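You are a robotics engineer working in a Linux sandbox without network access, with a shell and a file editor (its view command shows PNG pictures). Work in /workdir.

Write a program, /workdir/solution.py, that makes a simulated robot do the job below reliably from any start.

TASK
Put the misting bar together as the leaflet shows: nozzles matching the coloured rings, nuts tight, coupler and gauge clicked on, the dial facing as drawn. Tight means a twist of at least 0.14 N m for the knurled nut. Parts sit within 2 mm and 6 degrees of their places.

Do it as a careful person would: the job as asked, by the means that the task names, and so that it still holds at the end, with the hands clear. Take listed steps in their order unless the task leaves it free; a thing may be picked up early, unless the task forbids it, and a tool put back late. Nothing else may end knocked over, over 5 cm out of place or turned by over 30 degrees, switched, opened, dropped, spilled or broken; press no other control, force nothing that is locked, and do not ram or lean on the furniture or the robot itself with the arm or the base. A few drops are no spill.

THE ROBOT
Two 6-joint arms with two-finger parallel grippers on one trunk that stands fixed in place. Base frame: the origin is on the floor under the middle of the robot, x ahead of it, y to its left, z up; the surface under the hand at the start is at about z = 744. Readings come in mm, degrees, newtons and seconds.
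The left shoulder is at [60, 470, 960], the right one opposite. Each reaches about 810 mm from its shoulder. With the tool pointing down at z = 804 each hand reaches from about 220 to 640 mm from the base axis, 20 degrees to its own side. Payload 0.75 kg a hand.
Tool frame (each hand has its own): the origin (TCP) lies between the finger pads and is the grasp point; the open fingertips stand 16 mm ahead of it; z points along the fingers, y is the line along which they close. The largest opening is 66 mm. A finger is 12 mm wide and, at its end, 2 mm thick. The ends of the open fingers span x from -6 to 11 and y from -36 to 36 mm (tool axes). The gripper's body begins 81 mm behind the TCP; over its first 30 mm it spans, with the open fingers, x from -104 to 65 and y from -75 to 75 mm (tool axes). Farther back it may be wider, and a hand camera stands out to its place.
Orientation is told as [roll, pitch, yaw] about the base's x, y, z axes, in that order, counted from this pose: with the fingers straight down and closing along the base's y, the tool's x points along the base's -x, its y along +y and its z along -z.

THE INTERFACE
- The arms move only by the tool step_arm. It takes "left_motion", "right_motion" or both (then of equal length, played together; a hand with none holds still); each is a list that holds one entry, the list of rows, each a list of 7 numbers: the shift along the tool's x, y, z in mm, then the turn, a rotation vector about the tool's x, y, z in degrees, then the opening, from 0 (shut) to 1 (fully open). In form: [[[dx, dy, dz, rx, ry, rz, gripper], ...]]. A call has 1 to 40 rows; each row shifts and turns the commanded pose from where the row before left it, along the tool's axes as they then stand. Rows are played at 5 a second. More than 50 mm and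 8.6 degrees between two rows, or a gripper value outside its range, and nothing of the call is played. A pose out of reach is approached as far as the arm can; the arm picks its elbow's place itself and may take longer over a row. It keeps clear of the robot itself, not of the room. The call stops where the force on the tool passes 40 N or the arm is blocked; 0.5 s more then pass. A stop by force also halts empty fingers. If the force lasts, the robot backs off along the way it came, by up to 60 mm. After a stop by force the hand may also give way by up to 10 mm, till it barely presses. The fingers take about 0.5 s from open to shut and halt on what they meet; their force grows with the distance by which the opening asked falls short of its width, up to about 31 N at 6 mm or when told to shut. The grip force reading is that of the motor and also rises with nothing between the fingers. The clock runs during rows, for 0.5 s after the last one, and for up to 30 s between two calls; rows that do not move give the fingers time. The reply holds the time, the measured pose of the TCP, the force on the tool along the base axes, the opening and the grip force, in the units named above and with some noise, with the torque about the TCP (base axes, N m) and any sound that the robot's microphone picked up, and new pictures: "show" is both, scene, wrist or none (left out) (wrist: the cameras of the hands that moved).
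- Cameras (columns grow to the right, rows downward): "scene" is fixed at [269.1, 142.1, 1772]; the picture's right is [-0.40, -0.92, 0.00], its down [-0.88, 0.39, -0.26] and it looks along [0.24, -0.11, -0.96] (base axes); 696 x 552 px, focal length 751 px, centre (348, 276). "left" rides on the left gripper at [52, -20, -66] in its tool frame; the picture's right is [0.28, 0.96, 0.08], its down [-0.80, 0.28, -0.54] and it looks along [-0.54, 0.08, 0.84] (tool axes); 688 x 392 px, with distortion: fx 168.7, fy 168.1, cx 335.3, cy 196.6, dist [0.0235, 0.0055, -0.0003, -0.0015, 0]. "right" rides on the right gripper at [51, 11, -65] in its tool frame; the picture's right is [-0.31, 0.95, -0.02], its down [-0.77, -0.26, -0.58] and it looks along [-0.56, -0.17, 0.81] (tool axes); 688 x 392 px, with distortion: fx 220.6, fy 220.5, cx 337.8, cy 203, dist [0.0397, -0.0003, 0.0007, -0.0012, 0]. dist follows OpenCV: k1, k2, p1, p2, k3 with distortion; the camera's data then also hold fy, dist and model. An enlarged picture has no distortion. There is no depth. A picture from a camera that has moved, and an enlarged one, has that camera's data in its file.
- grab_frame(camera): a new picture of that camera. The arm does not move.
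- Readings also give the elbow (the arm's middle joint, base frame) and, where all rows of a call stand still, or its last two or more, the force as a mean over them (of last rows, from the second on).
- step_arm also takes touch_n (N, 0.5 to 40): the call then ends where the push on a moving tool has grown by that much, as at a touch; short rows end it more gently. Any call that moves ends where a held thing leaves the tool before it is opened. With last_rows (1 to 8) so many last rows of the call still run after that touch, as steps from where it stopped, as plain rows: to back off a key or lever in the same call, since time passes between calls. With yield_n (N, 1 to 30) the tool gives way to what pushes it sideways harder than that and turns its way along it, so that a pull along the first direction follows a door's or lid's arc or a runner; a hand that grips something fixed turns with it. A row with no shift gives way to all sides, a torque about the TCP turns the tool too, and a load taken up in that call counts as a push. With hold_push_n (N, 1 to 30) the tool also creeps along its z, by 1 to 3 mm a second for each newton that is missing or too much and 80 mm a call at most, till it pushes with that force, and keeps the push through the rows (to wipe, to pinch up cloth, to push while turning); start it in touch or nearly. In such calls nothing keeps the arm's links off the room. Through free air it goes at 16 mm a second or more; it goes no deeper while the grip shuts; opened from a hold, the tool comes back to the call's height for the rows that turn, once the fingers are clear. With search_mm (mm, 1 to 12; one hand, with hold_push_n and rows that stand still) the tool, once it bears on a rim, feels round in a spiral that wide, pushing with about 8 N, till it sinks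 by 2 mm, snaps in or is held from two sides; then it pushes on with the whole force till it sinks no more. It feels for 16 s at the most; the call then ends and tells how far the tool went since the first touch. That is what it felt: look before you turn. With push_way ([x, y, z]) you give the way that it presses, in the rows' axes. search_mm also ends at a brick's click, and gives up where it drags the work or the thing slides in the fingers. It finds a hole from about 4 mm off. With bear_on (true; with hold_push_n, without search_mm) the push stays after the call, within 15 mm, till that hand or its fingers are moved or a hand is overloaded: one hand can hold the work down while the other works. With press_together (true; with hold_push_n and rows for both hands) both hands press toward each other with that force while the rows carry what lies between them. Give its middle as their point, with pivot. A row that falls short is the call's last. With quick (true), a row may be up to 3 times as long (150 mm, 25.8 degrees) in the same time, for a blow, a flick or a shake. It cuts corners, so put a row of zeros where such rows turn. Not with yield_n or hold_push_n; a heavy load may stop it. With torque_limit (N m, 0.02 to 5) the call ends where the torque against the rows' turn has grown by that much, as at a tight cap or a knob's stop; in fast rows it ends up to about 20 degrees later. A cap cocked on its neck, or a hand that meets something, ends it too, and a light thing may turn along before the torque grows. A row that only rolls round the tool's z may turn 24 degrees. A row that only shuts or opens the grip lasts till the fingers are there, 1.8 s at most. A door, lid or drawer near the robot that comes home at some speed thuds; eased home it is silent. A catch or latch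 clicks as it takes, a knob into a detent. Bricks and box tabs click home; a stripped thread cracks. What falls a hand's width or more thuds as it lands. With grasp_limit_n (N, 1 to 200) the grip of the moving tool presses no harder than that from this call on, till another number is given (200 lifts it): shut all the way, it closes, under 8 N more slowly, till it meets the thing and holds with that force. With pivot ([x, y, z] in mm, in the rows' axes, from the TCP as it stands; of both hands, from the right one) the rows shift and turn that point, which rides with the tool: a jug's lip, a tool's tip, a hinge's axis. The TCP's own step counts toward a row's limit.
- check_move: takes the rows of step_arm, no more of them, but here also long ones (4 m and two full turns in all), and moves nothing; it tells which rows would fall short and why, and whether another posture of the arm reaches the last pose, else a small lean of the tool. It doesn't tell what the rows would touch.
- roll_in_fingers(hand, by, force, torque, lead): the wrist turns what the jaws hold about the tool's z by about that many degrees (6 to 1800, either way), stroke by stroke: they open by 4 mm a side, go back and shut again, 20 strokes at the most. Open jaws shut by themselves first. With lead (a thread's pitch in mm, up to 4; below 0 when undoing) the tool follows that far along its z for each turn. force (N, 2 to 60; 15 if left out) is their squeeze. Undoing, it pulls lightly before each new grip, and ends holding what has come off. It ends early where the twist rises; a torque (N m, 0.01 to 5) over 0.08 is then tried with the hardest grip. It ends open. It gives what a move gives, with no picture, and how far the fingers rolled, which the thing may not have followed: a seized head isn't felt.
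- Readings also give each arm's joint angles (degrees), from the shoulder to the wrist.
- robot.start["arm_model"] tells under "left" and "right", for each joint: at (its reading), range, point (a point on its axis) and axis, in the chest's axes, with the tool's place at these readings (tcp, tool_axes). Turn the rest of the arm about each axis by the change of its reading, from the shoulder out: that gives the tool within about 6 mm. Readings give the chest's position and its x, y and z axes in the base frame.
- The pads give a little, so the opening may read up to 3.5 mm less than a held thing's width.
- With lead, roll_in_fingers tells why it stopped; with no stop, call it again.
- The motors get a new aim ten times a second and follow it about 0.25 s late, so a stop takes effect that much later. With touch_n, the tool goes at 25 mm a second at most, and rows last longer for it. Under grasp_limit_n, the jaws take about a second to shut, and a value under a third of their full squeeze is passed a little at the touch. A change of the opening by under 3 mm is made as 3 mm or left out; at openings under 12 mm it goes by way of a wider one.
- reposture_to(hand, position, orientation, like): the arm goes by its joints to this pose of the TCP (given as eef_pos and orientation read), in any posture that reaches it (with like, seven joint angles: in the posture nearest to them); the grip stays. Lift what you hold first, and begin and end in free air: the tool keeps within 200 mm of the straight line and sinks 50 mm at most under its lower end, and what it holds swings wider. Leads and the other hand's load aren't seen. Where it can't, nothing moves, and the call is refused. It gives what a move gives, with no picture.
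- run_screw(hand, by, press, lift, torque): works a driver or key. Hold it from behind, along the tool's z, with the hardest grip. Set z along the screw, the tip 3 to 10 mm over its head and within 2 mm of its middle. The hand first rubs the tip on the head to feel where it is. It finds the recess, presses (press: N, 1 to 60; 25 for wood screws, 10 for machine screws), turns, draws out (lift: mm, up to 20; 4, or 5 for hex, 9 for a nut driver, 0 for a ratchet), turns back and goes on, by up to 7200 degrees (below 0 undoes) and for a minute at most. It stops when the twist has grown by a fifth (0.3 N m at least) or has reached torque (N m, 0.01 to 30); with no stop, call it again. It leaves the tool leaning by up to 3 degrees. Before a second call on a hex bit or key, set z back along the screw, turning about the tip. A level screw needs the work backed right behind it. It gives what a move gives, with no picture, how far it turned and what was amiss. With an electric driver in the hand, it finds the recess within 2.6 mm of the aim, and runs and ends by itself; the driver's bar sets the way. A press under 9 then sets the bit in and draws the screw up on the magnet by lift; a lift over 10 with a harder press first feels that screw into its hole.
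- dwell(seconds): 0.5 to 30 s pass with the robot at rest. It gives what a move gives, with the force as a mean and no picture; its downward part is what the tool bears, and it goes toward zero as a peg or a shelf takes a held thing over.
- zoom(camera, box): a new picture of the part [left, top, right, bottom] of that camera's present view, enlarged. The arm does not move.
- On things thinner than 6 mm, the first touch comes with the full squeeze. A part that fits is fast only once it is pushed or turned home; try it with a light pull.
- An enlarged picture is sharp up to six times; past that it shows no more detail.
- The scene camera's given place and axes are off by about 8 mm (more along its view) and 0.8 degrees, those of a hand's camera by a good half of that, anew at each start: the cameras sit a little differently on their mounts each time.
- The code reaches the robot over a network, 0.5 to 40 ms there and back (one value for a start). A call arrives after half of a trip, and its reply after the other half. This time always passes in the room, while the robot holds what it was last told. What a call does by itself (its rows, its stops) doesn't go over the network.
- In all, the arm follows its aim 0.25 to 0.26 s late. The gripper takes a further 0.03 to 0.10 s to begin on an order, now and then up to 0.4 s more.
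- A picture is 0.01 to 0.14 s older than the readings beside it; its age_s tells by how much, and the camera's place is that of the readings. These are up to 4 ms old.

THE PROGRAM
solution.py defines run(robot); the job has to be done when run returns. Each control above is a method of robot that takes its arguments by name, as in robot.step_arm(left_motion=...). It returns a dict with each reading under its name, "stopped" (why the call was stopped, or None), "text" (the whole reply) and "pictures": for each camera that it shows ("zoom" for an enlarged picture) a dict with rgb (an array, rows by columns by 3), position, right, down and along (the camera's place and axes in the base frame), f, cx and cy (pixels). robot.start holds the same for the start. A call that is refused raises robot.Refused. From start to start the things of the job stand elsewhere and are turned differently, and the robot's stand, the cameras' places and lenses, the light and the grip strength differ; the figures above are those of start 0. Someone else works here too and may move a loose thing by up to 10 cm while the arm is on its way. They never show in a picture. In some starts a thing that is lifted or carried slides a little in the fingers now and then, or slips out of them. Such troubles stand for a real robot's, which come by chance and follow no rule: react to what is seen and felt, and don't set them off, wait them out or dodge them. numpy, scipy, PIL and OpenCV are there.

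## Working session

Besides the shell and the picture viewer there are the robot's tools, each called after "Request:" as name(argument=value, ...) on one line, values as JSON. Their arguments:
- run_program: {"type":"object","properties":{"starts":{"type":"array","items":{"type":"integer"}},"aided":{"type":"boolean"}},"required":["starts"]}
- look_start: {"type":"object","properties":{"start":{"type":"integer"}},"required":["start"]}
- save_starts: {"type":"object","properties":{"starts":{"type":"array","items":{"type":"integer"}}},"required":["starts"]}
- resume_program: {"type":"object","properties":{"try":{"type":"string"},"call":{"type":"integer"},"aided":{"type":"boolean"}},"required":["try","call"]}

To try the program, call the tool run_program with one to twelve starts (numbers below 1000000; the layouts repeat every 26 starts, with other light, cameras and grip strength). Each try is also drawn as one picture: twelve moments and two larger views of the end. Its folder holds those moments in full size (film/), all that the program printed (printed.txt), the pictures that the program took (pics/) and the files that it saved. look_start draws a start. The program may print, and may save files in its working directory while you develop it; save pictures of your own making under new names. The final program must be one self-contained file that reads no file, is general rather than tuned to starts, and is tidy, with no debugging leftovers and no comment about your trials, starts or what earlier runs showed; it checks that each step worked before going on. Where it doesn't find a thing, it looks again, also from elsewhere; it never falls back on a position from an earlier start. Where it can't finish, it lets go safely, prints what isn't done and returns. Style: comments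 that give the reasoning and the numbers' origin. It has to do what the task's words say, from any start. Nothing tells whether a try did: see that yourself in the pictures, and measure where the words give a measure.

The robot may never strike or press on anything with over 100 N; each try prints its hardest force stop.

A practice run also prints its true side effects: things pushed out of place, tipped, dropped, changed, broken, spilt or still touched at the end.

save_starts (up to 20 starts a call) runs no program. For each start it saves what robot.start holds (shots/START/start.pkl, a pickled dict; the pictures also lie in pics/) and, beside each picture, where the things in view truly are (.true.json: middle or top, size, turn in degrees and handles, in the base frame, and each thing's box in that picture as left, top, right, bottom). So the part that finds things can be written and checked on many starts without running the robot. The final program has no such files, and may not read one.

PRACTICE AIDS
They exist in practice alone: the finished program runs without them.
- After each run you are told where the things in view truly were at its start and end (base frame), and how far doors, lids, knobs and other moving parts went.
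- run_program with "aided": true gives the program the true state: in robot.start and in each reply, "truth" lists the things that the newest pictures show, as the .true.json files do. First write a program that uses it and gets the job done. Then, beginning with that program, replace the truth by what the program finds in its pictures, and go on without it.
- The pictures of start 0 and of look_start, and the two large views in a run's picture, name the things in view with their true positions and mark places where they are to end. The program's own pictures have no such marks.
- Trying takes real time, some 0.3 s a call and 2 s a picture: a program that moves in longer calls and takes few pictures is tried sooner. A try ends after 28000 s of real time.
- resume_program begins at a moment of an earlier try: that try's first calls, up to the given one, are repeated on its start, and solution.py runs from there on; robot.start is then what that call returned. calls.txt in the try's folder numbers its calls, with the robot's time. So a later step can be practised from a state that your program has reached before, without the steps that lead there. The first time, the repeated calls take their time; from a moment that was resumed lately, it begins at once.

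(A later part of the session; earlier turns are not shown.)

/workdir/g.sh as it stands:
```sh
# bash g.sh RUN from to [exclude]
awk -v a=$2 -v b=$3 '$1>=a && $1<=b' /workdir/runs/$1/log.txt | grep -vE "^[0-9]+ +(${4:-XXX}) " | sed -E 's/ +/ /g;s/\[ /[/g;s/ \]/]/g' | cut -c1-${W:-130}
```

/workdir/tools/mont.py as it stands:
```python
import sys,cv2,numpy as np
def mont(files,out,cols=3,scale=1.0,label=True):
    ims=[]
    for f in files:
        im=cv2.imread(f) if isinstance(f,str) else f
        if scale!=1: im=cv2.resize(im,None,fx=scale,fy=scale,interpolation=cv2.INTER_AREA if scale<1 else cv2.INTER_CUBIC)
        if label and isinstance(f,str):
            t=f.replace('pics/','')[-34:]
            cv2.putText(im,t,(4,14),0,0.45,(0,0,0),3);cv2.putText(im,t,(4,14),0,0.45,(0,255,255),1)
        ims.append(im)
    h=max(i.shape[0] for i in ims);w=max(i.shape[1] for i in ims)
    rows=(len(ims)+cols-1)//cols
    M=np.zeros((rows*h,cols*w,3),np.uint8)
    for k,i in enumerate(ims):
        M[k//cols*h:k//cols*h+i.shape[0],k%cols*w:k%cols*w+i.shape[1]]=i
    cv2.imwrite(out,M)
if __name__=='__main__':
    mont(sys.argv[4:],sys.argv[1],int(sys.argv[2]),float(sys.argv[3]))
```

Request:
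run_program(starts=[38,39,40,42,43,44,45,46,51,61,28,33])

```text
start 38: the program ran to its end; ended at 2348 s after 1227 calls; force stops 0; side effects: none; picture: runs/048_start38/film.png
truly, at the start (base frame, mm): misting bar middle [544.0, 101.0, 777.0], turned -83.0 degrees; strainer middle [467.0, 43.0, 763.0], turned 28.0 degrees; red nozzle middle [401.0, 21.0, 754.0], turned 4.0 degrees; strainer middle [537.0, 340.0, 763.0], turned -93.0 degrees; yellow nozzle middle [367.0, 170.0, 754.0], turned -85.0 degrees; strainer middle [532.0, 442.0, 763.0], turned 111.0 degrees; green nozzle middle [592.0, -217.0, 754.0], turned 140.0 degrees; strainer middle [451.0, -15.0, 763.0], turned 159.0 degrees; green nozzle middle [531.0, -200.0, 754.0], turned -164.0 degrees; strainer middle [369.0, 124.0, 763.0], turned 149.0 degrees; yellow nozzle middle [483.0, -302.0, 754.0], turned 89.0 degrees; knurled nut middle [335.0, -343.0, 755.0], turned -72.0 degrees; knurled nut middle [356.0, -11.0, 755.0], turned -121.0 degrees; knurled nut middle [681.0, -203.0, 755.0], turned 72.0 degrees; knurled nut middle [703.0, -144.0, 755.0], turned 94.0 degrees; knurled nut middle [306.0, -193.0, 755.0], turned -9.0 degrees
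truly, at the end (base frame, mm): misting bar middle [551.0, 105.0, 777.0], turned -87.0 degrees; red nozzle middle [545.0, 224.0, 827.0], turned 7.0 degrees; yellow nozzle middle [548.0, 164.0, 827.0], turned 13.0 degrees; green nozzle middle [551.0, 105.0, 827.0], turned 103.0 degrees; green nozzle middle [553.0, 45.0, 827.0], turned -123.0 degrees; yellow nozzle middle [557.0, -15.0, 827.0], turned 80.0 degrees; knurled nut middle [545.0, 225.0, 813.0], turned -157.0 degrees; knurled nut middle [548.0, 165.0, 813.0], turned -96.0 degrees; knurled nut middle [557.0, -15.0, 814.0], turned 110.0 degrees; knurled nut middle [554.0, 45.0, 814.0], turned 101.0 degrees; knurled nut middle [551.0, 105.0, 814.0], turned -19.0 degrees; hose coupler middle [542.0, 293.0, 814.0], turned 89.0 degrees; pressure gauge middle [560.0, -83.0, 825.0], turned -87.0 degrees; strainer holder middle [432.0, 219.0, 755.0], turned -89.0 degrees
The misting bar is assembled.

start 39: the program ran to its end; ended at 479 s after 294 calls; force stops 0; side effects: none; picture: runs/048_start39/film.png
truly, at the start (base frame, mm): misting bar middle [526.0, -26.0, 771.0], turned -100.0 degrees; strainer middle [626.0, 264.0, 757.0], turned -86.0 degrees; red nozzle middle [286.0, -380.0, 748.0], turned 55.0 degrees; strainer middle [315.0, -62.0, 757.0], turned 23.0 degrees; yellow nozzle middle [295.0, 76.0, 748.0], turned -55.0 degrees; strainer middle [298.0, -6.0, 757.0], turned 44.0 degrees; green nozzle middle [408.0, 324.0, 748.0], turned 76.0 degrees; strainer middle [360.0, -34.0, 757.0], turned -32.0 degrees; green nozzle middle [382.0, -90.0, 748.0], turned 103.0 degrees; strainer middle [383.0, -159.0, 757.0], turned 21.0 degrees; yellow nozzle middle [324.0,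 127.0, 748.0], turned -124.0 degrees; knurled nut middle [371.0, 13.0, 750.0], turned 67.0 degrees; knurled nut middle [443.0, 273.0, 750.0], turned -96.0 degrees; knurled nut middle [528.0, -404.0, 750.0], turned 95.0 degrees; knurled nut middle [471.0, -434.0, 750.0], turned 121.0 degrees; knurled nut middle [510.0, -294.0, 750.0], turned 47.0 degrees
truly, at the end (base frame, mm): misting bar middle [525.0, -28.0, 771.0], turned -100.0 degrees; strainer middle [535.0, 31.0, 799.0], turned -123.0 degrees; red nozzle middle [546.0, 89.0, 821.0], turned -155.0 degrees; strainer middle [546.0, 90.0, 799.0], turned 73.0 degrees; yellow nozzle middle [507.0, -135.0, 823.0], turned -175.0 degrees; green nozzle middle [526.0, -27.0, 821.0], turned -4.0 degrees; strainer middle [515.0, -86.0, 799.0], turned -42.0 degrees; green nozzle middle [515.0, -86.0, 821.0], turned 123.0 degrees; strainer middle [526.0, -28.0, 799.0], turned 60.0 degrees; yellow nozzle middle [535.0, 31.0, 821.0], turned -173.0 degrees; knurled nut middle [371.0, 13.0, 750.0], turned 67.0 degrees; knurled nut middle [443.0, 273.0, 750.0], turned -96.0 degrees; knurled nut middle [528.0, -404.0, 750.0], turned 95.0 degrees; knurled nut middle [471.0, -434.0, 750.0], turned 121.0 degrees; knurled nut middle [505.0, -141.0, 811.0], turned -71.0 degrees; hose coupler middle [327.0, -113.0, 752.0], turned -21.0 degrees
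Stopped: a yellow nozzle is out of reach.
Not done: yellow nozzle at 120 mm is missing, nut at -120 mm is missing, nut at -60 mm is missing, nut at 0 mm is missing, nut at 60 mm is missing, nut at 120 mm is missing, coupler at -188 mm is missing, gauge at 188 mm is missing.

start 40: the program ran to its end; ended at 2007 s after 1021 calls; force stops 0; side effects: none; picture: runs/048_start40/film.png
truly, at the start (base frame, mm): misting bar middle [479.0, -33.0, 778.0], turned -72.0 degrees; strainer middle [317.0, -149.0, 764.0], turned 35.0 degrees; red nozzle middle [315.0, -45.0, 755.0], turned -10.0 degrees; strainer middle [524.0, 342.0, 764.0], turned 19.0 degrees; yellow nozzle middle [589.0, 131.0, 755.0], turned 120.0 degrees; strainer middle [269.0, 132.0, 764.0], turned 71.0 degrees; green nozzle middle [321.0, -3.0, 755.0], turned 85.0 degrees; strainer middle [246.0, 312.0, 764.0], turned -134.0 degrees; green nozzle middle [362.0, -20.0, 755.0], turned -135.0 degrees; strainer middle [242.0, 216.0, 764.0], turned 39.0 degrees; yellow nozzle middle [431.0, -303.0, 755.0], turned 73.0 degrees; knurled nut middle [312.0, -264.0, 756.0], turned -10.0 degrees; knurled nut middle [375.0, -234.0, 756.0], turned 142.0 degrees; knurled nut middle [483.0, -363.0, 756.0], turned -126.0 degrees; knurled nut middle [378.0, -120.0, 756.0], turned -124.0 degrees; knurled nut middle [610.0, -114.0, 756.0], turned 112.0 degrees
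truly, at the end (base frame, mm): misting bar middle [475.0, -39.0, 778.0], turned -72.0 degrees; red nozzle middle [456.0, 18.0, 828.0], turned -74.0 degrees; yellow nozzle middle [438.0, 75.0, 828.0], turned 36.0 degrees; green nozzle middle [493.0, -96.0, 828.0], turned 53.0 degrees; green nozzle middle [475.0, -38.0, 828.0], turned -98.0 degrees; yellow nozzle middle [512.0, -153.0, 828.0], turned 82.0 degrees; knurled nut middle [494.0, -96.0, 814.0], turned -56.0 degrees; knurled nut middle [475.0, -39.0, 814.0], turned -146.0 degrees; knurled nut middle [512.0, -153.0, 814.0], turned -134.0 degrees; knurled nut middle [438.0, 75.0, 814.0], turned -138.0 degrees; knurled nut middle [457.0, 18.0, 814.0], turned 158.0 degrees; hose coupler middle [417.0, 140.0, 815.0], turned 46.0 degrees; pressure gauge middle [533.0, -218.0, 826.0], turned -72.0 degrees
The misting bar is assembled.

start 42: the program ran to its end; ended at 2006 s after 1042 calls; force stops 0; side effects: none; picture: runs/048_start42/film.png
truly, at the start (base frame, mm): misting bar middle [521.0, 53.0, 782.0], turned -89.0 degrees; strainer middle [602.0, 152.0, 768.0], turned -100.0 degrees; red nozzle middle [437.0, -167.0, 759.0], turned 133.0 degrees; strainer middle [485.0, 329.0, 768.0], turned 2.0 degrees; yellow nozzle middle [481.0, -288.0, 759.0], turned -59.0 degrees; strainer middle [402.0, -24.0, 768.0], turned 64.0 degrees; green nozzle middle [366.0, -6.0, 759.0], turned 5.0 degrees; strainer middle [338.0, -118.0, 768.0], turned -75.0 degrees; green nozzle middle [608.0, -158.0, 759.0], turned -139.0 degrees; strainer middle [661.0, -37.0, 768.0], turned 6.0 degrees; yellow nozzle middle [311.0, 4.0, 759.0], turned 129.0 degrees; knurled nut middle [371.0,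 -250.0, 761.0], turned 98.0 degrees; knurled nut middle [306.0, -328.0, 761.0], turned -93.0 degrees; knurled nut middle [431.0, 194.0, 761.0], turned 75.0 degrees; knurled nut middle [595.0, -350.0, 761.0], turned 98.0 degrees; knurled nut middle [374.0, -80.0, 761.0], turned -95.0 degrees
truly, at the end (base frame, mm): misting bar middle [483.0, 105.0, 782.0], turned -91.0 degrees; red nozzle middle [486.0, 224.0, 832.0], turned 151.0 degrees; yellow nozzle middle [481.0, -15.0, 832.0], turned -11.0 degrees; green nozzle middle [483.0, 105.0, 832.0], turned -35.0 degrees; green nozzle middle [481.0, 44.0, 832.0], turned -162.0 degrees; yellow nozzle middle [484.0, 164.0, 832.0], turned 88.0 degrees; knurled nut middle [482.0, 45.0, 819.0], turned 73.0 degrees; knurled nut middle [480.0, -15.0, 819.0], turned -176.0 degrees; knurled nut middle [486.0, 225.0, 819.0], turned -16.0 degrees; knurled nut middle [483.0, 105.0, 819.0], turned 98.0 degrees; knurled nut middle [485.0, 165.0, 819.0], turned -120.0 degrees; hose coupler middle [488.0, 293.0, 819.0], turned 28.0 degrees; pressure gauge middle [478.0, -83.0, 830.0], turned -91.0 degrees; strainer holder middle [378.0, 167.0, 760.0], turned -88.0 degrees
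The misting bar is assembled.

start 43: the program ran to its end; ended at 1209 s after 481 calls; force stops 0; side effects: none; picture: runs/048_start43/film.png
truly, at the start (base frame, mm): misting bar middle [518.0, 97.0, 780.0], turned -92.0 degrees; strainer middle [326.0, 223.0, 766.0], turned -50.0 degrees; red nozzle middle [281.0, -226.0, 757.0], turned 20.0 degrees; strainer middle [389.0, 101.0, 766.0], turned 142.0 degrees; yellow nozzle middle [400.0, 11.0, 757.0], turned 8.0 degrees; strainer middle [291.0, 7.0, 766.0], turned -20.0 degrees; green nozzle middle [551.0, -236.0, 757.0], turned 54.0 degrees; strainer middle [262.0, 345.0, 766.0], turned -125.0 degrees; green nozzle middle [310.0, -50.0, 757.0], turned 40.0 degrees; strainer middle [591.0, 132.0, 766.0], turned -11.0 degrees; yellow nozzle middle [285.0, 175.0, 757.0], turned -51.0 degrees; knurled nut middle [575.0, -118.0, 759.0], turned -76.0 degrees; knurled nut middle [432.0, -80.0, 759.0], turned -113.0 degrees; knurled nut middle [598.0, 284.0, 759.0], turned -58.0 degrees; knurled nut middle [456.0, -328.0, 759.0], turned 122.0 degrees; knurled nut middle [463.0, -214.0, 759.0], turned -10.0 degrees
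truly, at the end (base frame, mm): misting bar middle [516.0, 98.0, 780.0], turned -91.0 degrees; strainer middle [518.0, 157.0, 808.0], turned 178.0 degrees; red nozzle middle [281.0, -226.0, 757.0], turned 20.0 degrees; strainer middle [520.0, 217.0, 808.0], turned 51.0 degrees; yellow nozzle middle [520.0, 217.0, 830.0], turned 109.0 degrees; strainer middle [514.0, -22.0, 808.0], turned 19.0 degrees; strainer middle [516.0, 97.0, 808.0], turned -57.0 degrees; green nozzle middle [516.0, 96.0, 830.0], turned 109.0 degrees; yellow nozzle middle [518.0, 157.0, 830.0], turned 134.0 degrees; knurled nut middle [575.0, -118.0, 759.0], turned -76.0 degrees; knurled nut middle [432.0, -80.0, 759.0], turned -113.0 degrees; knurled nut middle [598.0, 284.0, 759.0], turned -58.0 degrees; knurled nut middle [456.0, -328.0, 759.0], turned 122.0 degrees; knurled nut middle [463.0, -214.0, 759.0], turned -10.0 degrees; hose coupler middle [337.0, 22.0, 761.0], turned -109.0 degrees; pressure gauge middle [387.0, -158.0, 760.0], turned -103.0 degrees
Stopped: no yellow nozzle was found.
Not done: yellow nozzle at 120 mm is missing, nut at -120 mm is missing, nut at -60 mm is missing, nut at 0 mm is missing, nut at 60 mm is missing, nut at 120 mm is missing, coupler at -188 mm is missing, gauge at 188 mm is missing.

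start 44: the program ran to its end; ended at 563 s after 169 calls; force stops 0; side effects: none; picture: runs/048_start44/film.png
truly, at the start (base frame, mm): misting bar middle [476.0, 34.0, 766.0], turned -94.0 degrees; strainer middle [215.0, 151.0, 753.0], turned 170.0 degrees; red nozzle middle [275.0, 49.0, 744.0], turned 124.0 degrees; strainer middle [346.0, 367.0, 753.0], turned -113.0 degrees; yellow nozzle middle [295.0, -74.0, 744.0], turned 159.0 degrees; strainer middle [385.0, 77.0, 753.0], turned -166.0 degrees; green nozzle middle [266.0, -134.0, 744.0], turned 70.0 degrees; strainer middle [370.0, 17.0, 753.0], turned 10.0 degrees; green nozzle middle [518.0, -272.0, 744.0], turned -29.0 degrees; strainer middle [304.0, -37.0, 753.0], turned 165.0 degrees; yellow nozzle middle [438.0, -261.0, 744.0], turned -159.0 degrees; knurled nut middle [391.0, -102.0, 745.0], turned 29.0 degrees; knurled nut middle [407.0, 288.0, 745.0], turned -2.0 degrees; knurled nut middle [555.0, 31.0, 745.0], turned -124.0 degrees; knurled nut middle [548.0, -105.0, 745.0], turned -168.0 degrees; knurled nut middle [359.0, -332.0, 745.0], turned -72.0 degrees
truly, at the end (base frame, mm): misting bar middle [476.0, 34.0, 766.0], turned -94.0 degrees; strainer middle [215.0, 151.0, 753.0], turned 170.0 degrees; red nozzle middle [275.0, 49.0, 744.0], turned 124.0 degrees; strainer middle [346.0, 367.0, 753.0], turned -113.0 degrees; yellow nozzle middle [295.0, -74.0, 744.0], turned 159.0 degrees; strainer middle [385.0, 77.0, 753.0], turned -166.0 degrees; green nozzle middle [266.0, -134.0, 744.0], turned 70.0 degrees; strainer middle [484.0, 154.0, 795.0], turned -124.0 degrees; green nozzle middle [518.0, -272.0, 744.0], turned -29.0 degrees; strainer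 middle [304.0, -37.0, 753.0], turned 165.0 degrees; yellow nozzle middle [438.0, -261.0, 744.0], turned -159.0 degrees; knurled nut middle [391.0, -102.0, 745.0], turned 29.0 degrees; knurled nut middle [407.0, 288.0, 745.0], turned -2.0 degrees; knurled nut middle [555.0, 31.0, 745.0], turned -124.0 degrees; knurled nut middle [548.0, -105.0, 745.0], turned -168.0 degrees; knurled nut middle [359.0, -332.0, 745.0], turned -72.0 degrees
Stopped: the strainer step didn't succeed after many tries.
Not done: strainer at -60 mm is missing, strainer at 0 mm is missing, strainer at 60 mm is missing, strainer at 120 mm is missing, red nozzle at -120 mm is missing, yellow nozzle at -60 mm is missing, green nozzle at 0 mm is missing, green nozzle at 60 mm is missing, yellow nozzle at 120 mm is missing, nut at -120 mm is missing, nut at -60 mm is missing, nut at 0 mm is missing, nut at 60 mm is missing, nut at 120 mm is missing, coupler at -188 mm is missing, gauge at 188 mm is missing.

start 45: the program ran to its end; ended at 1971 s after 1079 calls; force stops 0; side effects: none; picture: runs/048_start45/film.png
truly, at the start (base frame, mm): misting bar middle [544.0, 29.0, 763.0], turned -101.0 degrees; strainer middle [287.0, 278.0, 749.0], turned 127.0 degrees; red nozzle middle [313.0, 118.0, 740.0], turned 109.0 degrees; strainer middle [373.0, -76.0, 749.0], turned -31.0 degrees; yellow nozzle middle [298.0, 176.0, 740.0], turned -128.0 degrees; strainer middle [414.0, -88.0, 749.0], turned -159.0 degrees; green nozzle middle [316.0, -136.0, 740.0], turned 45.0 degrees; strainer middle [341.0, 140.0, 749.0], turned 107.0 degrees; green nozzle middle [450.0, -295.0, 740.0], turned 6.0 degrees; strainer middle [520.0, 250.0, 749.0], turned 103.0 degrees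; yellow nozzle middle [355.0, -236.0, 740.0], turned -148.0 degrees; knurled nut middle [432.0, 24.0, 742.0], turned -90.0 degrees; knurled nut middle [639.0, -299.0, 742.0], turned -73.0 degrees; knurled nut middle [380.0, -158.0, 742.0], turned 39.0 degrees; knurled nut middle [307.0, -221.0, 742.0], turned 1.0 degrees; knurled nut middle [440.0, -216.0, 742.0], turned 78.0 degrees
truly, at the end (base frame, mm): misting bar middle [554.0, 27.0, 763.0], turned -107.0 degrees; red nozzle middle [589.0, 142.0, 813.0], turned 39.0 degrees; yellow nozzle middle [571.0, 84.0, 813.0], turned 180.0 degrees; green nozzle middle [553.0, 27.0, 813.0], turned 40.0 degrees; green nozzle middle [536.0, -30.0, 813.0], turned -37.0 degrees; yellow nozzle middle [518.0, -88.0, 813.0], turned 136.0 degrees; knurled nut middle [589.0, 142.0, 800.0], turned -160.0 degrees; knurled nut middle [518.0, -87.0, 800.0], turned -39.0 degrees; knurled nut middle [571.0, 85.0, 800.0], turned 10.0 degrees; knurled nut middle [536.0, -30.0, 800.0], turned -66.0 degrees; knurled nut middle [554.0, 27.0, 800.0], turned 128.0 degrees; hose coupler middle [609.0, 207.0, 800.0], turned 89.0 degrees; pressure gauge middle [498.0, -152.0, 811.0], turned -107.0 degrees; strainer holder middle [409.0, 209.0, 741.0], turned -76.0 degrees
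The misting bar is assembled.

start 46: the program ran to its end; ended at 713 s after 388 calls; force stops 0; side effects: none; picture: runs/048_start46/film.png
truly, at the start (base frame, mm): misting bar middle [522.0, -7.0, 769.0], turned -82.0 degrees; strainer middle [417.0, -38.0, 756.0], turned 10.0 degrees; red nozzle middle [308.0, -6.0, 747.0], turned 89.0 degrees; strainer middle [245.0, 290.0, 756.0], turned -58.0 degrees; yellow nozzle middle [426.0, 53.0, 747.0], turned 63.0 degrees; strainer middle [662.0, 276.0, 756.0], turned -40.0 degrees; green nozzle middle [308.0, 47.0, 747.0], turned 72.0 degrees; strainer middle [530.0, 298.0, 756.0], turned 45.0 degrees; green nozzle middle [315.0, -65.0, 747.0], turned 16.0 degrees; strainer middle [272.0, 191.0, 756.0], turned -90.0 degrees; yellow nozzle middle [631.0, -49.0, 747.0], turned 11.0 degrees; knurled nut middle [383.0, -210.0, 748.0], turned -14.0 degrees; knurled nut middle [427.0, -402.0, 748.0], turned 108.0 degrees; knurled nut middle [301.0, -262.0, 748.0], turned 82.0 degrees; knurled nut middle [304.0, 124.0, 748.0], turned 29.0 degrees; knurled nut middle [407.0, -326.0, 748.0], turned -8.0 degrees
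truly, at the end (base frame, mm): misting bar middle [511.0, -14.0, 769.0], turned -83.0 degrees; red nozzle middle [496.0, 105.0, 820.0], turned 38.0 degrees; yellow nozzle middle [504.0, 45.0, 820.0], turned 19.0 degrees; strainer middle [512.0, -15.0, 798.0], turned -83.0 degrees; green nozzle middle [518.0, -59.0, 818.0], turned 142.0 degrees; strainer middle [504.0, 45.0, 798.0], turned -29.0 degrees; green nozzle middle [512.0, -14.0, 820.0], turned 53.0 degrees; yellow nozzle middle [525.0, -133.0, 820.0], turned -65.0 degrees; knurled nut middle [383.0, -210.0, 748.0], turned -14.0 degrees; knurled nut middle [526.0, -133.0, 812.0], turned 1.0 degrees; knurled nut middle [518.0, -65.0, 811.0], turned 23.0 degrees; knurled nut middle [496.0, 105.0, 812.0], turned -38.0 degrees; knurled nut middle [407.0, -326.0, 748.0], turned -8.0 degrees; hose coupler middle [363.0, 314.0, 750.0], turned -101.0 degrees; pressure gauge middle [565.0, -420.0, 749.0], turned -124.0 degrees
Stopped: no green nozzle was found.
Not done: green nozzle at 60 mm is missing, nut at -120 mm is loose, nut at -60 mm is missing, nut at 0 mm is missing, nut at 60 mm is missing, nut at 120 mm is loose, coupler at -188 mm is missing, gauge at 188 mm is missing.

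start 51: the program ran to its end; ended at 1860 s after 924 calls; force stops 0; side effects: none; picture: runs/048_start51/film.png
truly, at the start (base frame, mm): misting bar middle [525.0, 39.0, 762.0], turned -95.0 degrees; strainer middle [477.0, 300.0, 749.0], turned -19.0 degrees; red nozzle middle [617.0, 26.0, 740.0], turned 134.0 degrees; strainer middle [446.0, 197.0, 749.0], turned -108.0 degrees; yellow nozzle middle [296.0, -191.0, 740.0], turned 97.0 degrees; strainer middle [389.0, -86.0, 749.0], turned -96.0 degrees; green nozzle middle [303.0, 232.0, 740.0], turned -59.0 degrees; strainer middle [599.0, 300.0, 749.0], turned -42.0 degrees; green nozzle middle [357.0, -406.0, 740.0], turned -43.0 degrees; strainer middle [410.0, -171.0, 749.0], turned 153.0 degrees; yellow nozzle middle [319.0, -250.0, 740.0], turned 140.0 degrees; knurled nut middle [405.0, 24.0, 741.0], turned 173.0 degrees; knurled nut middle [306.0, 310.0, 741.0], turned 139.0 degrees; knurled nut middle [356.0, -115.0, 741.0], turned 138.0 degrees; knurled nut middle [448.0, -243.0, 741.0], turned -73.0 degrees; knurled nut middle [426.0, -70.0, 741.0], turned 173.0 degrees
truly, at the end (base frame, mm): misting bar middle [503.0, 34.0, 762.0], turned -100.0 degrees; red nozzle middle [523.0, 152.0, 813.0], turned 93.0 degrees; yellow nozzle middle [513.0, 93.0, 813.0], turned 69.0 degrees; green nozzle middle [503.0, 34.0, 813.0], turned -159.0 degrees; green nozzle middle [492.0, -25.0, 813.0], turned -133.0 degrees; yellow nozzle middle [482.0, -84.0, 813.0], turned 45.0 degrees; knurled nut middle [513.0, 93.0, 799.0], turned 118.0 degrees; knurled nut middle [524.0, 153.0, 799.0], turned -112.0 degrees; knurled nut middle [492.0, -25.0, 799.0], turned -166.0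 degrees; knurled nut middle [482.0, -84.0, 799.0], turned -54.0 degrees; knurled nut middle [503.0, 34.0, 799.0], turned 141.0 degrees; hose coupler middle [536.0, 220.0, 799.0], turned 78.0 degrees; pressure gauge middle [470.0, -151.0, 811.0], turned -101.0 degrees; strainer holder middle [392.0, 185.0, 740.0], turned -92.0 degrees
The misting bar is assembled.

start 61: the program ran to its end; ended at 1798 s after 898 calls; force stops 0; side effects: none; picture: runs/048_start61/film.png
truly, at the start (base frame, mm): misting bar middle [474.0, 2.0, 763.0], turned -94.0 degrees; strainer middle [300.0, 158.0, 750.0], turned -1.0 degrees; red nozzle middle [337.0, -47.0, 741.0], turned 145.0 degrees; strainer middle [325.0, -1.0, 750.0], turned -38.0 degrees; yellow nozzle middle [254.0, -15.0, 741.0], turned 8.0 degrees; strainer middle [556.0, 74.0, 750.0], turned 140.0 degrees; green nozzle middle [577.0, -186.0, 741.0], turned 99.0 degrees; strainer middle [568.0, 5.0, 750.0], turned 95.0 degrees; green nozzle middle [379.0, -63.0, 741.0], turned -19.0 degrees; strainer middle [399.0, 80.0, 750.0], turned -84.0 degrees; yellow nozzle middle [281.0, 111.0, 741.0], turned 152.0 degrees; knurled nut middle [351.0, -242.0, 742.0], turned -93.0 degrees; knurled nut middle [335.0, -339.0, 742.0], turned -2.0 degrees; knurled nut middle [435.0, -343.0, 742.0], turned 4.0 degrees; knurled nut middle [300.0, -178.0, 742.0], turned -72.0 degrees; knurled nut middle [203.0, -243.0, 742.0], turned 149.0 degrees
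truly, at the end (base frame, mm): misting bar middle [464.0, -4.0, 763.0], turned -92.0 degrees; red nozzle middle [468.0, 116.0, 814.0], turned 121.0 degrees; yellow nozzle middle [460.0, -123.0, 814.0], turned -87.0 degrees; green nozzle middle [462.0, -64.0, 814.0], turned 138.0 degrees; green nozzle middle [465.0, -4.0, 814.0], turned -11.0 degrees; yellow nozzle middle [467.0, 56.0, 814.0], turned 110.0 degrees; knurled nut middle [460.0, -124.0, 800.0], turned 127.0 degrees; knurled nut middle [462.0, -64.0, 800.0], turned -68.0 degrees; knurled nut middle [467.0, 56.0, 800.0], turned 3.0 degrees; knurled nut middle [469.0, 116.0, 800.0], turned -90.0 degrees; knurled nut middle [464.0, -4.0, 800.0], turned 28.0 degrees; hose coupler middle [472.0, 184.0, 800.0], turned 42.0 degrees; pressure gauge middle [457.0, -192.0, 812.0], turned -92.0 degrees; strainer holder middle [356.0, 161.0, 741.0], turned -94.0 degrees
The misting bar is assembled.

start 28: the program ran to its end; ended at 654 s after 353 calls; force stops 0; side effects: none; picture: runs/048_start28/film.png
truly, at the start (base frame, mm): misting bar middle [493.0, -19.0, 763.0], turned -86.0 degrees; red nozzle middle [406.0, -388.0, 741.0], turned -116.0 degrees; strainer middle [398.0, 16.0, 750.0], turned -94.0 degrees; yellow nozzle middle [257.0, 84.0, 741.0], turned -106.0 degrees; strainer middle [398.0, -71.0, 750.0], turned -177.0 degrees; green nozzle middle [658.0, -203.0, 741.0], turned -23.0 degrees; strainer middle [277.0, -12.0, 750.0], turned 35.0 degrees; green nozzle middle [413.0, -27.0, 741.0], turned -157.0 degrees; strainer middle [285.0, 38.0, 750.0], turned 9.0 degrees; yellow nozzle middle [424.0, -315.0, 741.0], turned -37.0 degrees; knurled nut middle [335.0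, -258.0, 742.0], turned 143.0 degrees; knurled nut middle [324.0, -73.0, 742.0], turned 21.0 degrees; knurled nut middle [587.0, -61.0, 742.0], turned -122.0 degrees; knurled nut middle [421.0, -203.0, 742.0], turned 11.0 degrees; knurled nut middle [258.0, -205.0, 742.0], turned 38.0 degrees; hose coupler middle [420.0, 296.0, 744.0], turned -42.0 degrees
truly, at the end (base frame, mm): misting bar middle [492.0, -19.0, 763.0], turned -86.0 degrees; strainer middle [489.0, 40.0, 792.0], turned -26.0 degrees; red nozzle middle [485.0, 100.0, 814.0], turned -161.0 degrees; strainer middle [493.0, -18.0, 792.0], turned -70.0 degrees; yellow nozzle middle [489.0, 40.0, 814.0], turned 26.0 degrees; strainer middle [496.0, -78.0, 792.0], turned -170.0 degrees; green nozzle middle [493.0, -19.0, 814.0], turned -38.0 degrees; strainer middle [484.0, 100.0, 792.0], turned 109.0 degrees; green nozzle middle [556.0, -57.0, 746.0], turned 0.0 degrees; yellow nozzle middle [500.0, -139.0, 814.0], turned -121.0 degrees; knurled nut middle [335.0, -258.0, 742.0], turned 143.0 degrees; knurled nut middle [324.0, -73.0, 742.0], turned 21.0 degrees; knurled nut middle [588.0, -61.0, 742.0], turned -121.0 degrees; knurled nut middle [500.0, -139.0, 806.0], turned -71.0 degrees; knurled nut middle [557.0, -64.0, 747.0], turned 5.0 degrees; hose coupler middle [420.0, 296.0, 744.0], turned -42.0 degrees
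Stopped: no green nozzle was found.
Not done: green nozzle at 60 mm is missing, nut at -120 mm is missing, nut at -60 mm is missing, nut at 0 mm is missing, nut at 60 mm is missing, nut at 120 mm is loose, coupler at -188 mm is missing, gauge at 188 mm is missing.

start 33: the program ran to its end; ended at 639 s after 395 calls; force stops 0; side effects: none; picture: runs/048_start33/film.png
truly, at the start (base frame, mm): misting bar middle [490.0, 49.0, 765.0], turned -90.0 degrees; strainer middle [363.0, 49.0, 751.0], turned 156.0 degrees; red nozzle middle [694.0, -142.0, 742.0], turned 145.0 degrees; strainer middle [285.0, 26.0, 751.0], turned 95.0 degrees; yellow nozzle middle [322.0, -155.0, 742.0], turned -96.0 degrees; strainer middle [364.0, -17.0, 751.0], turned -72.0 degrees; green nozzle middle [333.0, -255.0, 742.0], turned -44.0 degrees; strainer middle [262.0, 200.0, 751.0], turned 10.0 degrees; green nozzle middle [400.0, -255.0, 742.0], turned -151.0 degrees; strainer middle [400.0, 362.0, 751.0], turned -102.0 degrees; yellow nozzle middle [412.0, -33.0, 742.0], turned 15.0 degrees; knurled nut middle [595.0, 145.0, 744.0], turned -18.0 degrees; knurled nut middle [494.0, -201.0, 744.0], turned 164.0 degrees; knurled nut middle [297.0, -47.0, 744.0], turned 103.0 degrees; knurled nut middle [299.0, 366.0, 744.0], turned -47.0 degrees; knurled nut middle [365.0, -71.0, 744.0], turned 66.0 degrees
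truly, at the end (base frame, mm): misting bar middle [488.0, 50.0, 765.0], turned -89.0 degrees; red nozzle middle [486.0, 170.0, 815.0], turned 168.0 degrees; yellow nozzle middle [491.0, -70.0, 815.0], turned -56.0 degrees; strainer middle [489.0, -10.0, 793.0], turned -53.0 degrees; green nozzle middle [548.0, -55.0, 748.0], turned -29.0 degrees; strainer middle [488.0, 50.0, 793.0], turned 81.0 degrees; green nozzle middle [487.0, 50.0, 815.0], turned -154.0 degrees; yellow nozzle middle [487.0, 110.0, 815.0], turned -5.0 degrees; knurled nut middle [595.0, 145.0, 744.0], turned -18.0 degrees; knurled nut middle [490.0, -70.0, 808.0], turned -165.0 degrees; knurled nut middle [486.0, 170.0, 808.0], turned 78.0 degrees; knurled nut middle [487.0, 110.0, 808.0], turned 74.0 degrees; knurled nut middle [555.0, -44.0, 748.0], turned 145.0 degrees; hose coupler middle [582.0, -76.0, 746.0], turned 45.0 degrees; pressure gauge middle [468.0, 361.0, 745.0], turned 10.0 degrees; strainer holder middle [331.0, 220.0, 743.0], turned -73.0 degrees
Stopped: a green nozzle is out of reach.
Not done: green nozzle at 60 mm is missing, nut at -120 mm is loose, nut at -60 mm is loose, nut at 0 mm is missing, nut at 60 mm is missing, nut at 120 mm is loose, coupler at -188 mm is missing, gauge at 188 mm is missing.
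```

```bash
cd /workdir
python3 tools/summ.py 048 1100
```

```text
== 048_start28 strokes 0
284 inserted nut 120 4.60 ; 309 inserted nut 60 4.16 ; 312 unseated green nozzle 60 ; 313 seated False [0. 0. 0. 0. 0. 0.] ; 352 UNFINISHED no green nozzle was found
== 048_start33 strokes 0
18 slid bar 0.61 0.81 [-4.1 -3.2 0. 0. 0. 1.3] ; 302 inserted nut -120 4.12 ; 327 inserted nut 120 3.19 ; 352 inserted nut -60 3.28 ; 379 inserted nut 60 5.39 ; 383 seated False [0. 0. 0. 0. 0. 0.] ; 393 slid nut 0.04 0.71 [-7.3 4.8 -9.1 -15. 12.6 10.6] ; 393 unseated green nozzle 60 ; 395 ROOM a green nozzle is out of reach inf None ; 395 UNFINISHED a green nozzle is out of reach
== 048_start38 strokes 47 6:0.22 2:0.43 6:0.49 2:0.30 2:0.28 2:0.33
280 inserted nut -60 4.33 ; 304 inserted nut 120 4.79 ; 320 rims 0.085 0.202 ; 320 UPSIDE DOWN ; 352 inserted nut 60 2.66 ; 395 inserted nut -120 3.78 ; 430 rims 0.011 0.022 ; 440 caught 11.69 ; 442 TEXT step_arm the left tool went since the first touch: [1.5, 2.2, 0.0] ; 443 inserted nut 0 11.81 ; 448 rims 0.116 0.089 ; 471 rims 0.051 0.287 ; 471 UPSIDE DOWN ; 518 slid nut 0.77 0.91 [0.9 0.2 0.8 0.2 3.3 -0.4] ; 518 rims 0.040 0.097 ; 518 UPSIDE DOWN ; 534 took nut 17.70 21.35 ; 558 rims 0.062 0.240 ; 558 UPSIDE DOWN ; 580 rims 0.097 0.068 ; 611 inserted nut 0 3.63 ; 665 stiff -120 70 57.34 ; 1165 snap@22 ; 1213 dial -1.00 158.33 171.89 ; 1223 snap@26
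== 048_start39 strokes 0
72 inserted strainer -120 2.06 ; 268 rims 0.099 0.074 ; 279 inserted nut 120 3.82 ; 282 unseated yellow nozzle 120 ; 283 slid nut 0.08 0.88 [-3.4 -0.3 -3.7 -3.8 -12.9 2.8] ; 283 seated True [-3.4 -0.3 -3.7 -3.8 -12.9 2.8] ; 293 slid yellow nozzle 0.00 1.00 [-2.9 2.6 -1.5 -15.2 -20.6 -0.4] ; 293 ROOM a yellow nozzle is out of reach inf None ; 293 UNFINISHED a yellow nozzle is out of reach
== 048_start40 strokes 32 4:0.35 2:0.27 2:0.27 3:0.27 3:0.27
28 gone leaflet [659.3 -132.2 748.2] ; 224 landed 1 [1.9 -2.9 0.6 -0.2 0.2 0.1] ; 300 unseated strainer 60 ; 311 inserted nut 120 4.01 ; 314 reseated strainer 60 ; 336 TEXT step_arm heard: thud ; 338 unseated green nozzle 0 ; 349 unseated red nozzle -120 ; 386 took red nozzle 16.20 13.50 ; 416 took red nozzle 15.10 13.50 ; 454 inserted nut 0 4.66 ; 480 inserted nut -120 4.88 ; 510 inserted nut -60 2.84 ; 936 snap@22 ; 1008 dial -1.00 168.46 173.71 ; 1017 snap@22
== 048_start42 strokes 47 5:0.49 3:0.27 3:0.30 2:0.27 2:0.30
257 took red nozzle 16.80 13.50 ; 300 inserted nut -120 3.95 ; 326 inserted nut 120 3.20 ; 351 inserted nut -60 4.56 ; 376 inserted nut 60 3.30 ; 400 inserted nut 0 3.16 ; 507 landed 1 [-2. 2.4 -1.3 0.2 0.5 0.1] ; 790 ROOM a nut can't be turned 14.15 [-35. 60.6] ; 983 snap@22 ; 1030 dial -1.00 167.24 161.94 ; 1038 snap@15
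== 048_start43 strokes 0
480 UNFINISHED no yellow nozzle was found
== 048_start44 strokes 0
9 gone strainer [216. 148.2 737.4] ; 167 UNFINISHED the strainer step didn't succeed after many tries
== 048_start45 strokes 55 3:0.28 2:0.30 2:0.43 3:0.31 2:0.30
285 inserted nut -120 4.43 ; 311 inserted nut 120 5.26 ; 335 inserted nut 60 3.80 ; 359 inserted nut 0 5.55 ; 386 inserted nut -60 3.27 ; 725 slid bar 0.74 0.96 [3.1 -0.2 0. 0. 0. -3.7] ; 1009 snap@26 ; 1016 slid bar 0.59 0.76 [24.9 14.3 0. 0. 0. 5.4] ; 1039 slid bar 0.28 0.92 [-25.7 -12.4 0. 0. 0. -5.6] ; 1047 far from plan [-46.8 -7.1 0.4 0.8 0.2 -6.] ; 1067 dial -1.00 144.96 162.89 ; 1075 snap@15
== 048_start46 strokes 0
119 inserted strainer 0 2.28 ; 237 ROOM a yellow nozzle is out of reach 6.13 [-17.3 -10.] ; 290 inserted nut 120 3.86 ; 297 gone nut [305.3 121.1 738.] ; 318 inserted nut -120 5.47 ; 344 inserted nut 60 4.61 ; 347 unseated green nozzle 60 ; 348 seated False [0. 0. 0. 0. 0. 0.] ; 350 slid nut 0.62 0.89 [-0.7 2.1 -0.7 1.5 -23.9 -3.6] ; 387 UNFINISHED no green nozzle was found
== 048_start51 strokes 35 5:0.57 3:0.29 2:0.31 2:0.31 4:0.43
53 inserted strainer -120 2.54 ; 247 ROOM a red nozzle is out of reach 7.42 [-34.6 -20.] ; 304 inserted nut -120 3.59 ; 329 inserted nut 120 2.70 ; 356 inserted nut -60 3.83 ; 381 inserted nut 60 5.03 ; 406 inserted nut 0 3.86 ; 654 slid bar 0.73 0.94 [-1.4 0. 0. 0. 0. -3.8] ; 848 snap@26 ; 873 gone bar [499. 29.3 731.4] ; 911 dial -1.00 179.33 184.42 ; 919 snap@15
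== 048_start61 strokes 33 2:0.27 2:0.29 2:0.34 3:0.31 2:0.30
166 gone yellow nozzle [254.9 -13.7 730.] ; 300 inserted nut 120 3.42 ; 325 inserted nut 60 2.47 ; 348 inserted nut 0 5.43 ; 374 inserted nut -60 3.95 ; 400 inserted nut -120 5.19 ; 815 snap@26 ; 818 LEG gauge [579.8 -79.4] right cost 18.4 to [301.8 -166.8 745.7] lean [37.2 37.7] ; 886 dial -1.00 226.85 240.76 ; 894 snap@15
```

```bash
cd /workdir && W=150 bash g.sh 048_start39 268 284; echo; W=150 bash g.sh 048_start46 337 350; echo;  W=150 bash g.sh 048_start28 302 313; echo; W=150 bash g.sh 048_start40 328 338; rm -f v/a.png; python3 tools/mont.py v/a.png 2 1 runs/048_start39/d0268.jpg runs/048_start39/d0283.jpg runs/048_start46/d0348.jpg runs/048_start28/d0312.jpg
```

```text
268 see right nut0.94/63
268 rims 0.099 0.074
268 land right [-1. 2.2 -22.2 1.9 -0.5 0.] [-0.1 1.7 3.8] 55.98
269 land right [2.1 -1. -2.8 0.3 -0.4 -0.] [1.8 0.8 8.5] 59.68
270 land right [0.1 1.1 -2.6 0.2 -0.3 -0.] [1.8 0.9 7.] 59.72
271 land right [-0.6 0.6 -2.4 -0. -0.1 -0.] [0.4 2.7 4.6] 59.79
272 landed 0 [-0.5 -0. -1.2 0. -0. -0.1]
273 sink [0.2 0.8 26.6 0.1 -0.1 0.1] [-0.2 1.9 2.6] [2.7 1.6 2.5]
274 sink [-0.3 0.8 20.9 0. 0. 0.1] [1.1 0.1 3.7] [2. 1.9 2.8]
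275 sink [0.2 -0.7 17.4 0. 0. 0.2] [1. 0.8 2.7] [2.8 1.7 2.5]
276 sink [0.2 -0.7 11.4 -0.1 0.1 0.1] [0.5 1.7 4.1] [0.2 -0.7 2.6]
277 sink [0.4 -0.3 8. 0. -0.1 0.1] [0.1 1.8 3.] [2.9 1.3 2.3]
278 sink [0.7 -0.2 2.9 0. 0. 0.1] [-0.5 1.9 3.6] [2.7 1.9 3.]
279 sink [-0.4 -0. -1.2 0.1 -0.1 0.2] [0.2 1.9 3.8] [2.5 1.5 2.1]
279 inserted nut 120 3.82
282 see right bar0.85/447 gau0.91/208 cou0.88/182 nut1.00/115 nut1.00/74
282 unseated yellow nozzle 120
283 slid nut 0.08 0.88 [-3.4 -0.3 -3.7 -3.8 -12.9 2.8]
283 see right nut0.88/86
283 seated True [-3.4 -0.3 -3.7 -3.8 -12.9 2.8]

337 land right [0.3 -0.2 0.6 -0.2 0.1 -0.] [0.4 2.9 5.4] 65.08
337 landed 0 [0.3 -0.2 0.6 -0.2 0.1 -0.]
338 sink [-0.1 0.6 24.8 0.2 -0.1 0.] [0.5 2.5 4.5] [0.9 1. 2.2]
339 sink [-0.3 0.8 20.3 0.3 -0.2 0.2] [1.8 0.6 4.5] [1.4 1.3 2.6]
340 sink [-0.6 0.7 15.8 0.2 -0.1 0.3] [2.5 0.1 4.5] [0.8 1.8 2.1]
341 sink [-0.8 0.5 10.5 0.1 -0. 0.3] [3.1 -0.2 5.4] [-0.4 0.7 2.1]
342 sink [0.1 -0. 6.7 0.3 -0.2 0.3] [2.7 0.1 4.6] [1.6 2. 2.4]
343 sink [-0.1 -0.3 0.7 0.1 0.1 0.3] [2.8 0.5 6.1] [-0.9 0.4 2.5]
344 sink [-0.2 -0.4 -0.4 0.1 -0. 0.3] [2.9 0.8 5.4] [-0.4 0.2 1.6]
344 inserted nut 60 4.61
347 see right bar0.93/307 lea0.85/427 rac0.92/320
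347 unseated green nozzle 60
348 see right nut0.09/121
348 seated False [0. 0. 0. 0. 0. 0.]
350 see scene gre0.10/60
350 slid nut 0.62 0.89 [-0.7 2.1 -0.7 1.5 -23.9 -3.6]
350 see scene nut0.89/81

302 land right [-0.7 0.8 0.5 -0. -0.3 -0.1] [1.3 0.1 4.7] 57.77
302 landed 0 [-0.7 0.8 0.5 -0. -0.3 -0.1]
303 sink [0.5 -0.8 24.2 0. 0.3 0.1] [0.2 1.5 4.5] [1.6 1.7 1.8]
304 sink [0.1 -1.3 19.9 0. 0.3 0.1] [0.3 2.6 4.3] [1.3 0.4 2.6]
305 sink [-0.2 -0. 15.6 -0. 0.2 0.1] [0.5 2.1 4.1] [1.1 0.4 2.8]
306 sink [0.4 0.3 11.5 0. 0.2 0.2] [0. 1.8 3.7] [1.2 0.9 2.8]
307 sink [-0.7 -0.2 7.1 0. 0.3 0.1] [0.8 2.1 3.7] [0.6 0.6 2.5]
308 sink [-0.1 -0.1 1.4 0. 0.3 0.1] [0.7 2.2 4.9] [1.6 0. 1.9]
309 sink [-0.1 0.2 -0.8 0. 0.3 0.1] [0.7 2. 4.8] [0.4 1.3 1.1]
309 inserted nut 60 4.16
312 see right bar0.95/292 lea0.99/397 rac0.89/295 nut0.61/79
312 unseated green nozzle 60
313 see right nut0.12/113
313 seated False [0. 0. 0. 0. 0. 0.]

328 land right [0.5 0.4 1.1 0.2 -0. -0.7] [2.2 0.3 4.] 55.70
328 landed 0 [0.5 0.4 1.1 0.2 -0. -0.7]
329 sink [0.8 -0.3 24.1 0. -0.1 0.6] [1.1 0.4 3.2] [2.1 2.4 3.5]
330 sink [0.2 -0.6 19.4 0.1 0. 0.6] [0.6 1.6 3.4] [1.7 0.9 3.]
331 sink [-0.5 -0.6 13.8 -0.1 0.4 0.6] [1.1 2.1 4.5] [-1. -0.7 2.5]
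332 sink [0.7 0.3 11. 0. 0.1 0.5] [0.1 1.6 2.8] [1.5 1.3 1.9]
333 sink [-0.5 -0.9 5.8 0.1 0.2 0.6] [0.8 2.6 3.5] [-0.3 0.3 3.6]
334 sink [-0.8 -0.8 0.9 -0.1 0.4 0.5] [1.3 3. 3.9] [-1.3 -1.1 3.1]
335 sink [-1.2 -1.1 -3.3 -0.3 0.7 0.6] [1.9 3.6 6.2] [-5.3 -4.1 1.3]
335 inserted nut 60 1.68
336 TEXT step_arm heard: thud
338 see right bar0.96/455 lea0.87/517 rac0.99/198 gau0.95/299 nut0.97/127 nut0.98/69
338 unseated green nozzle 0
```

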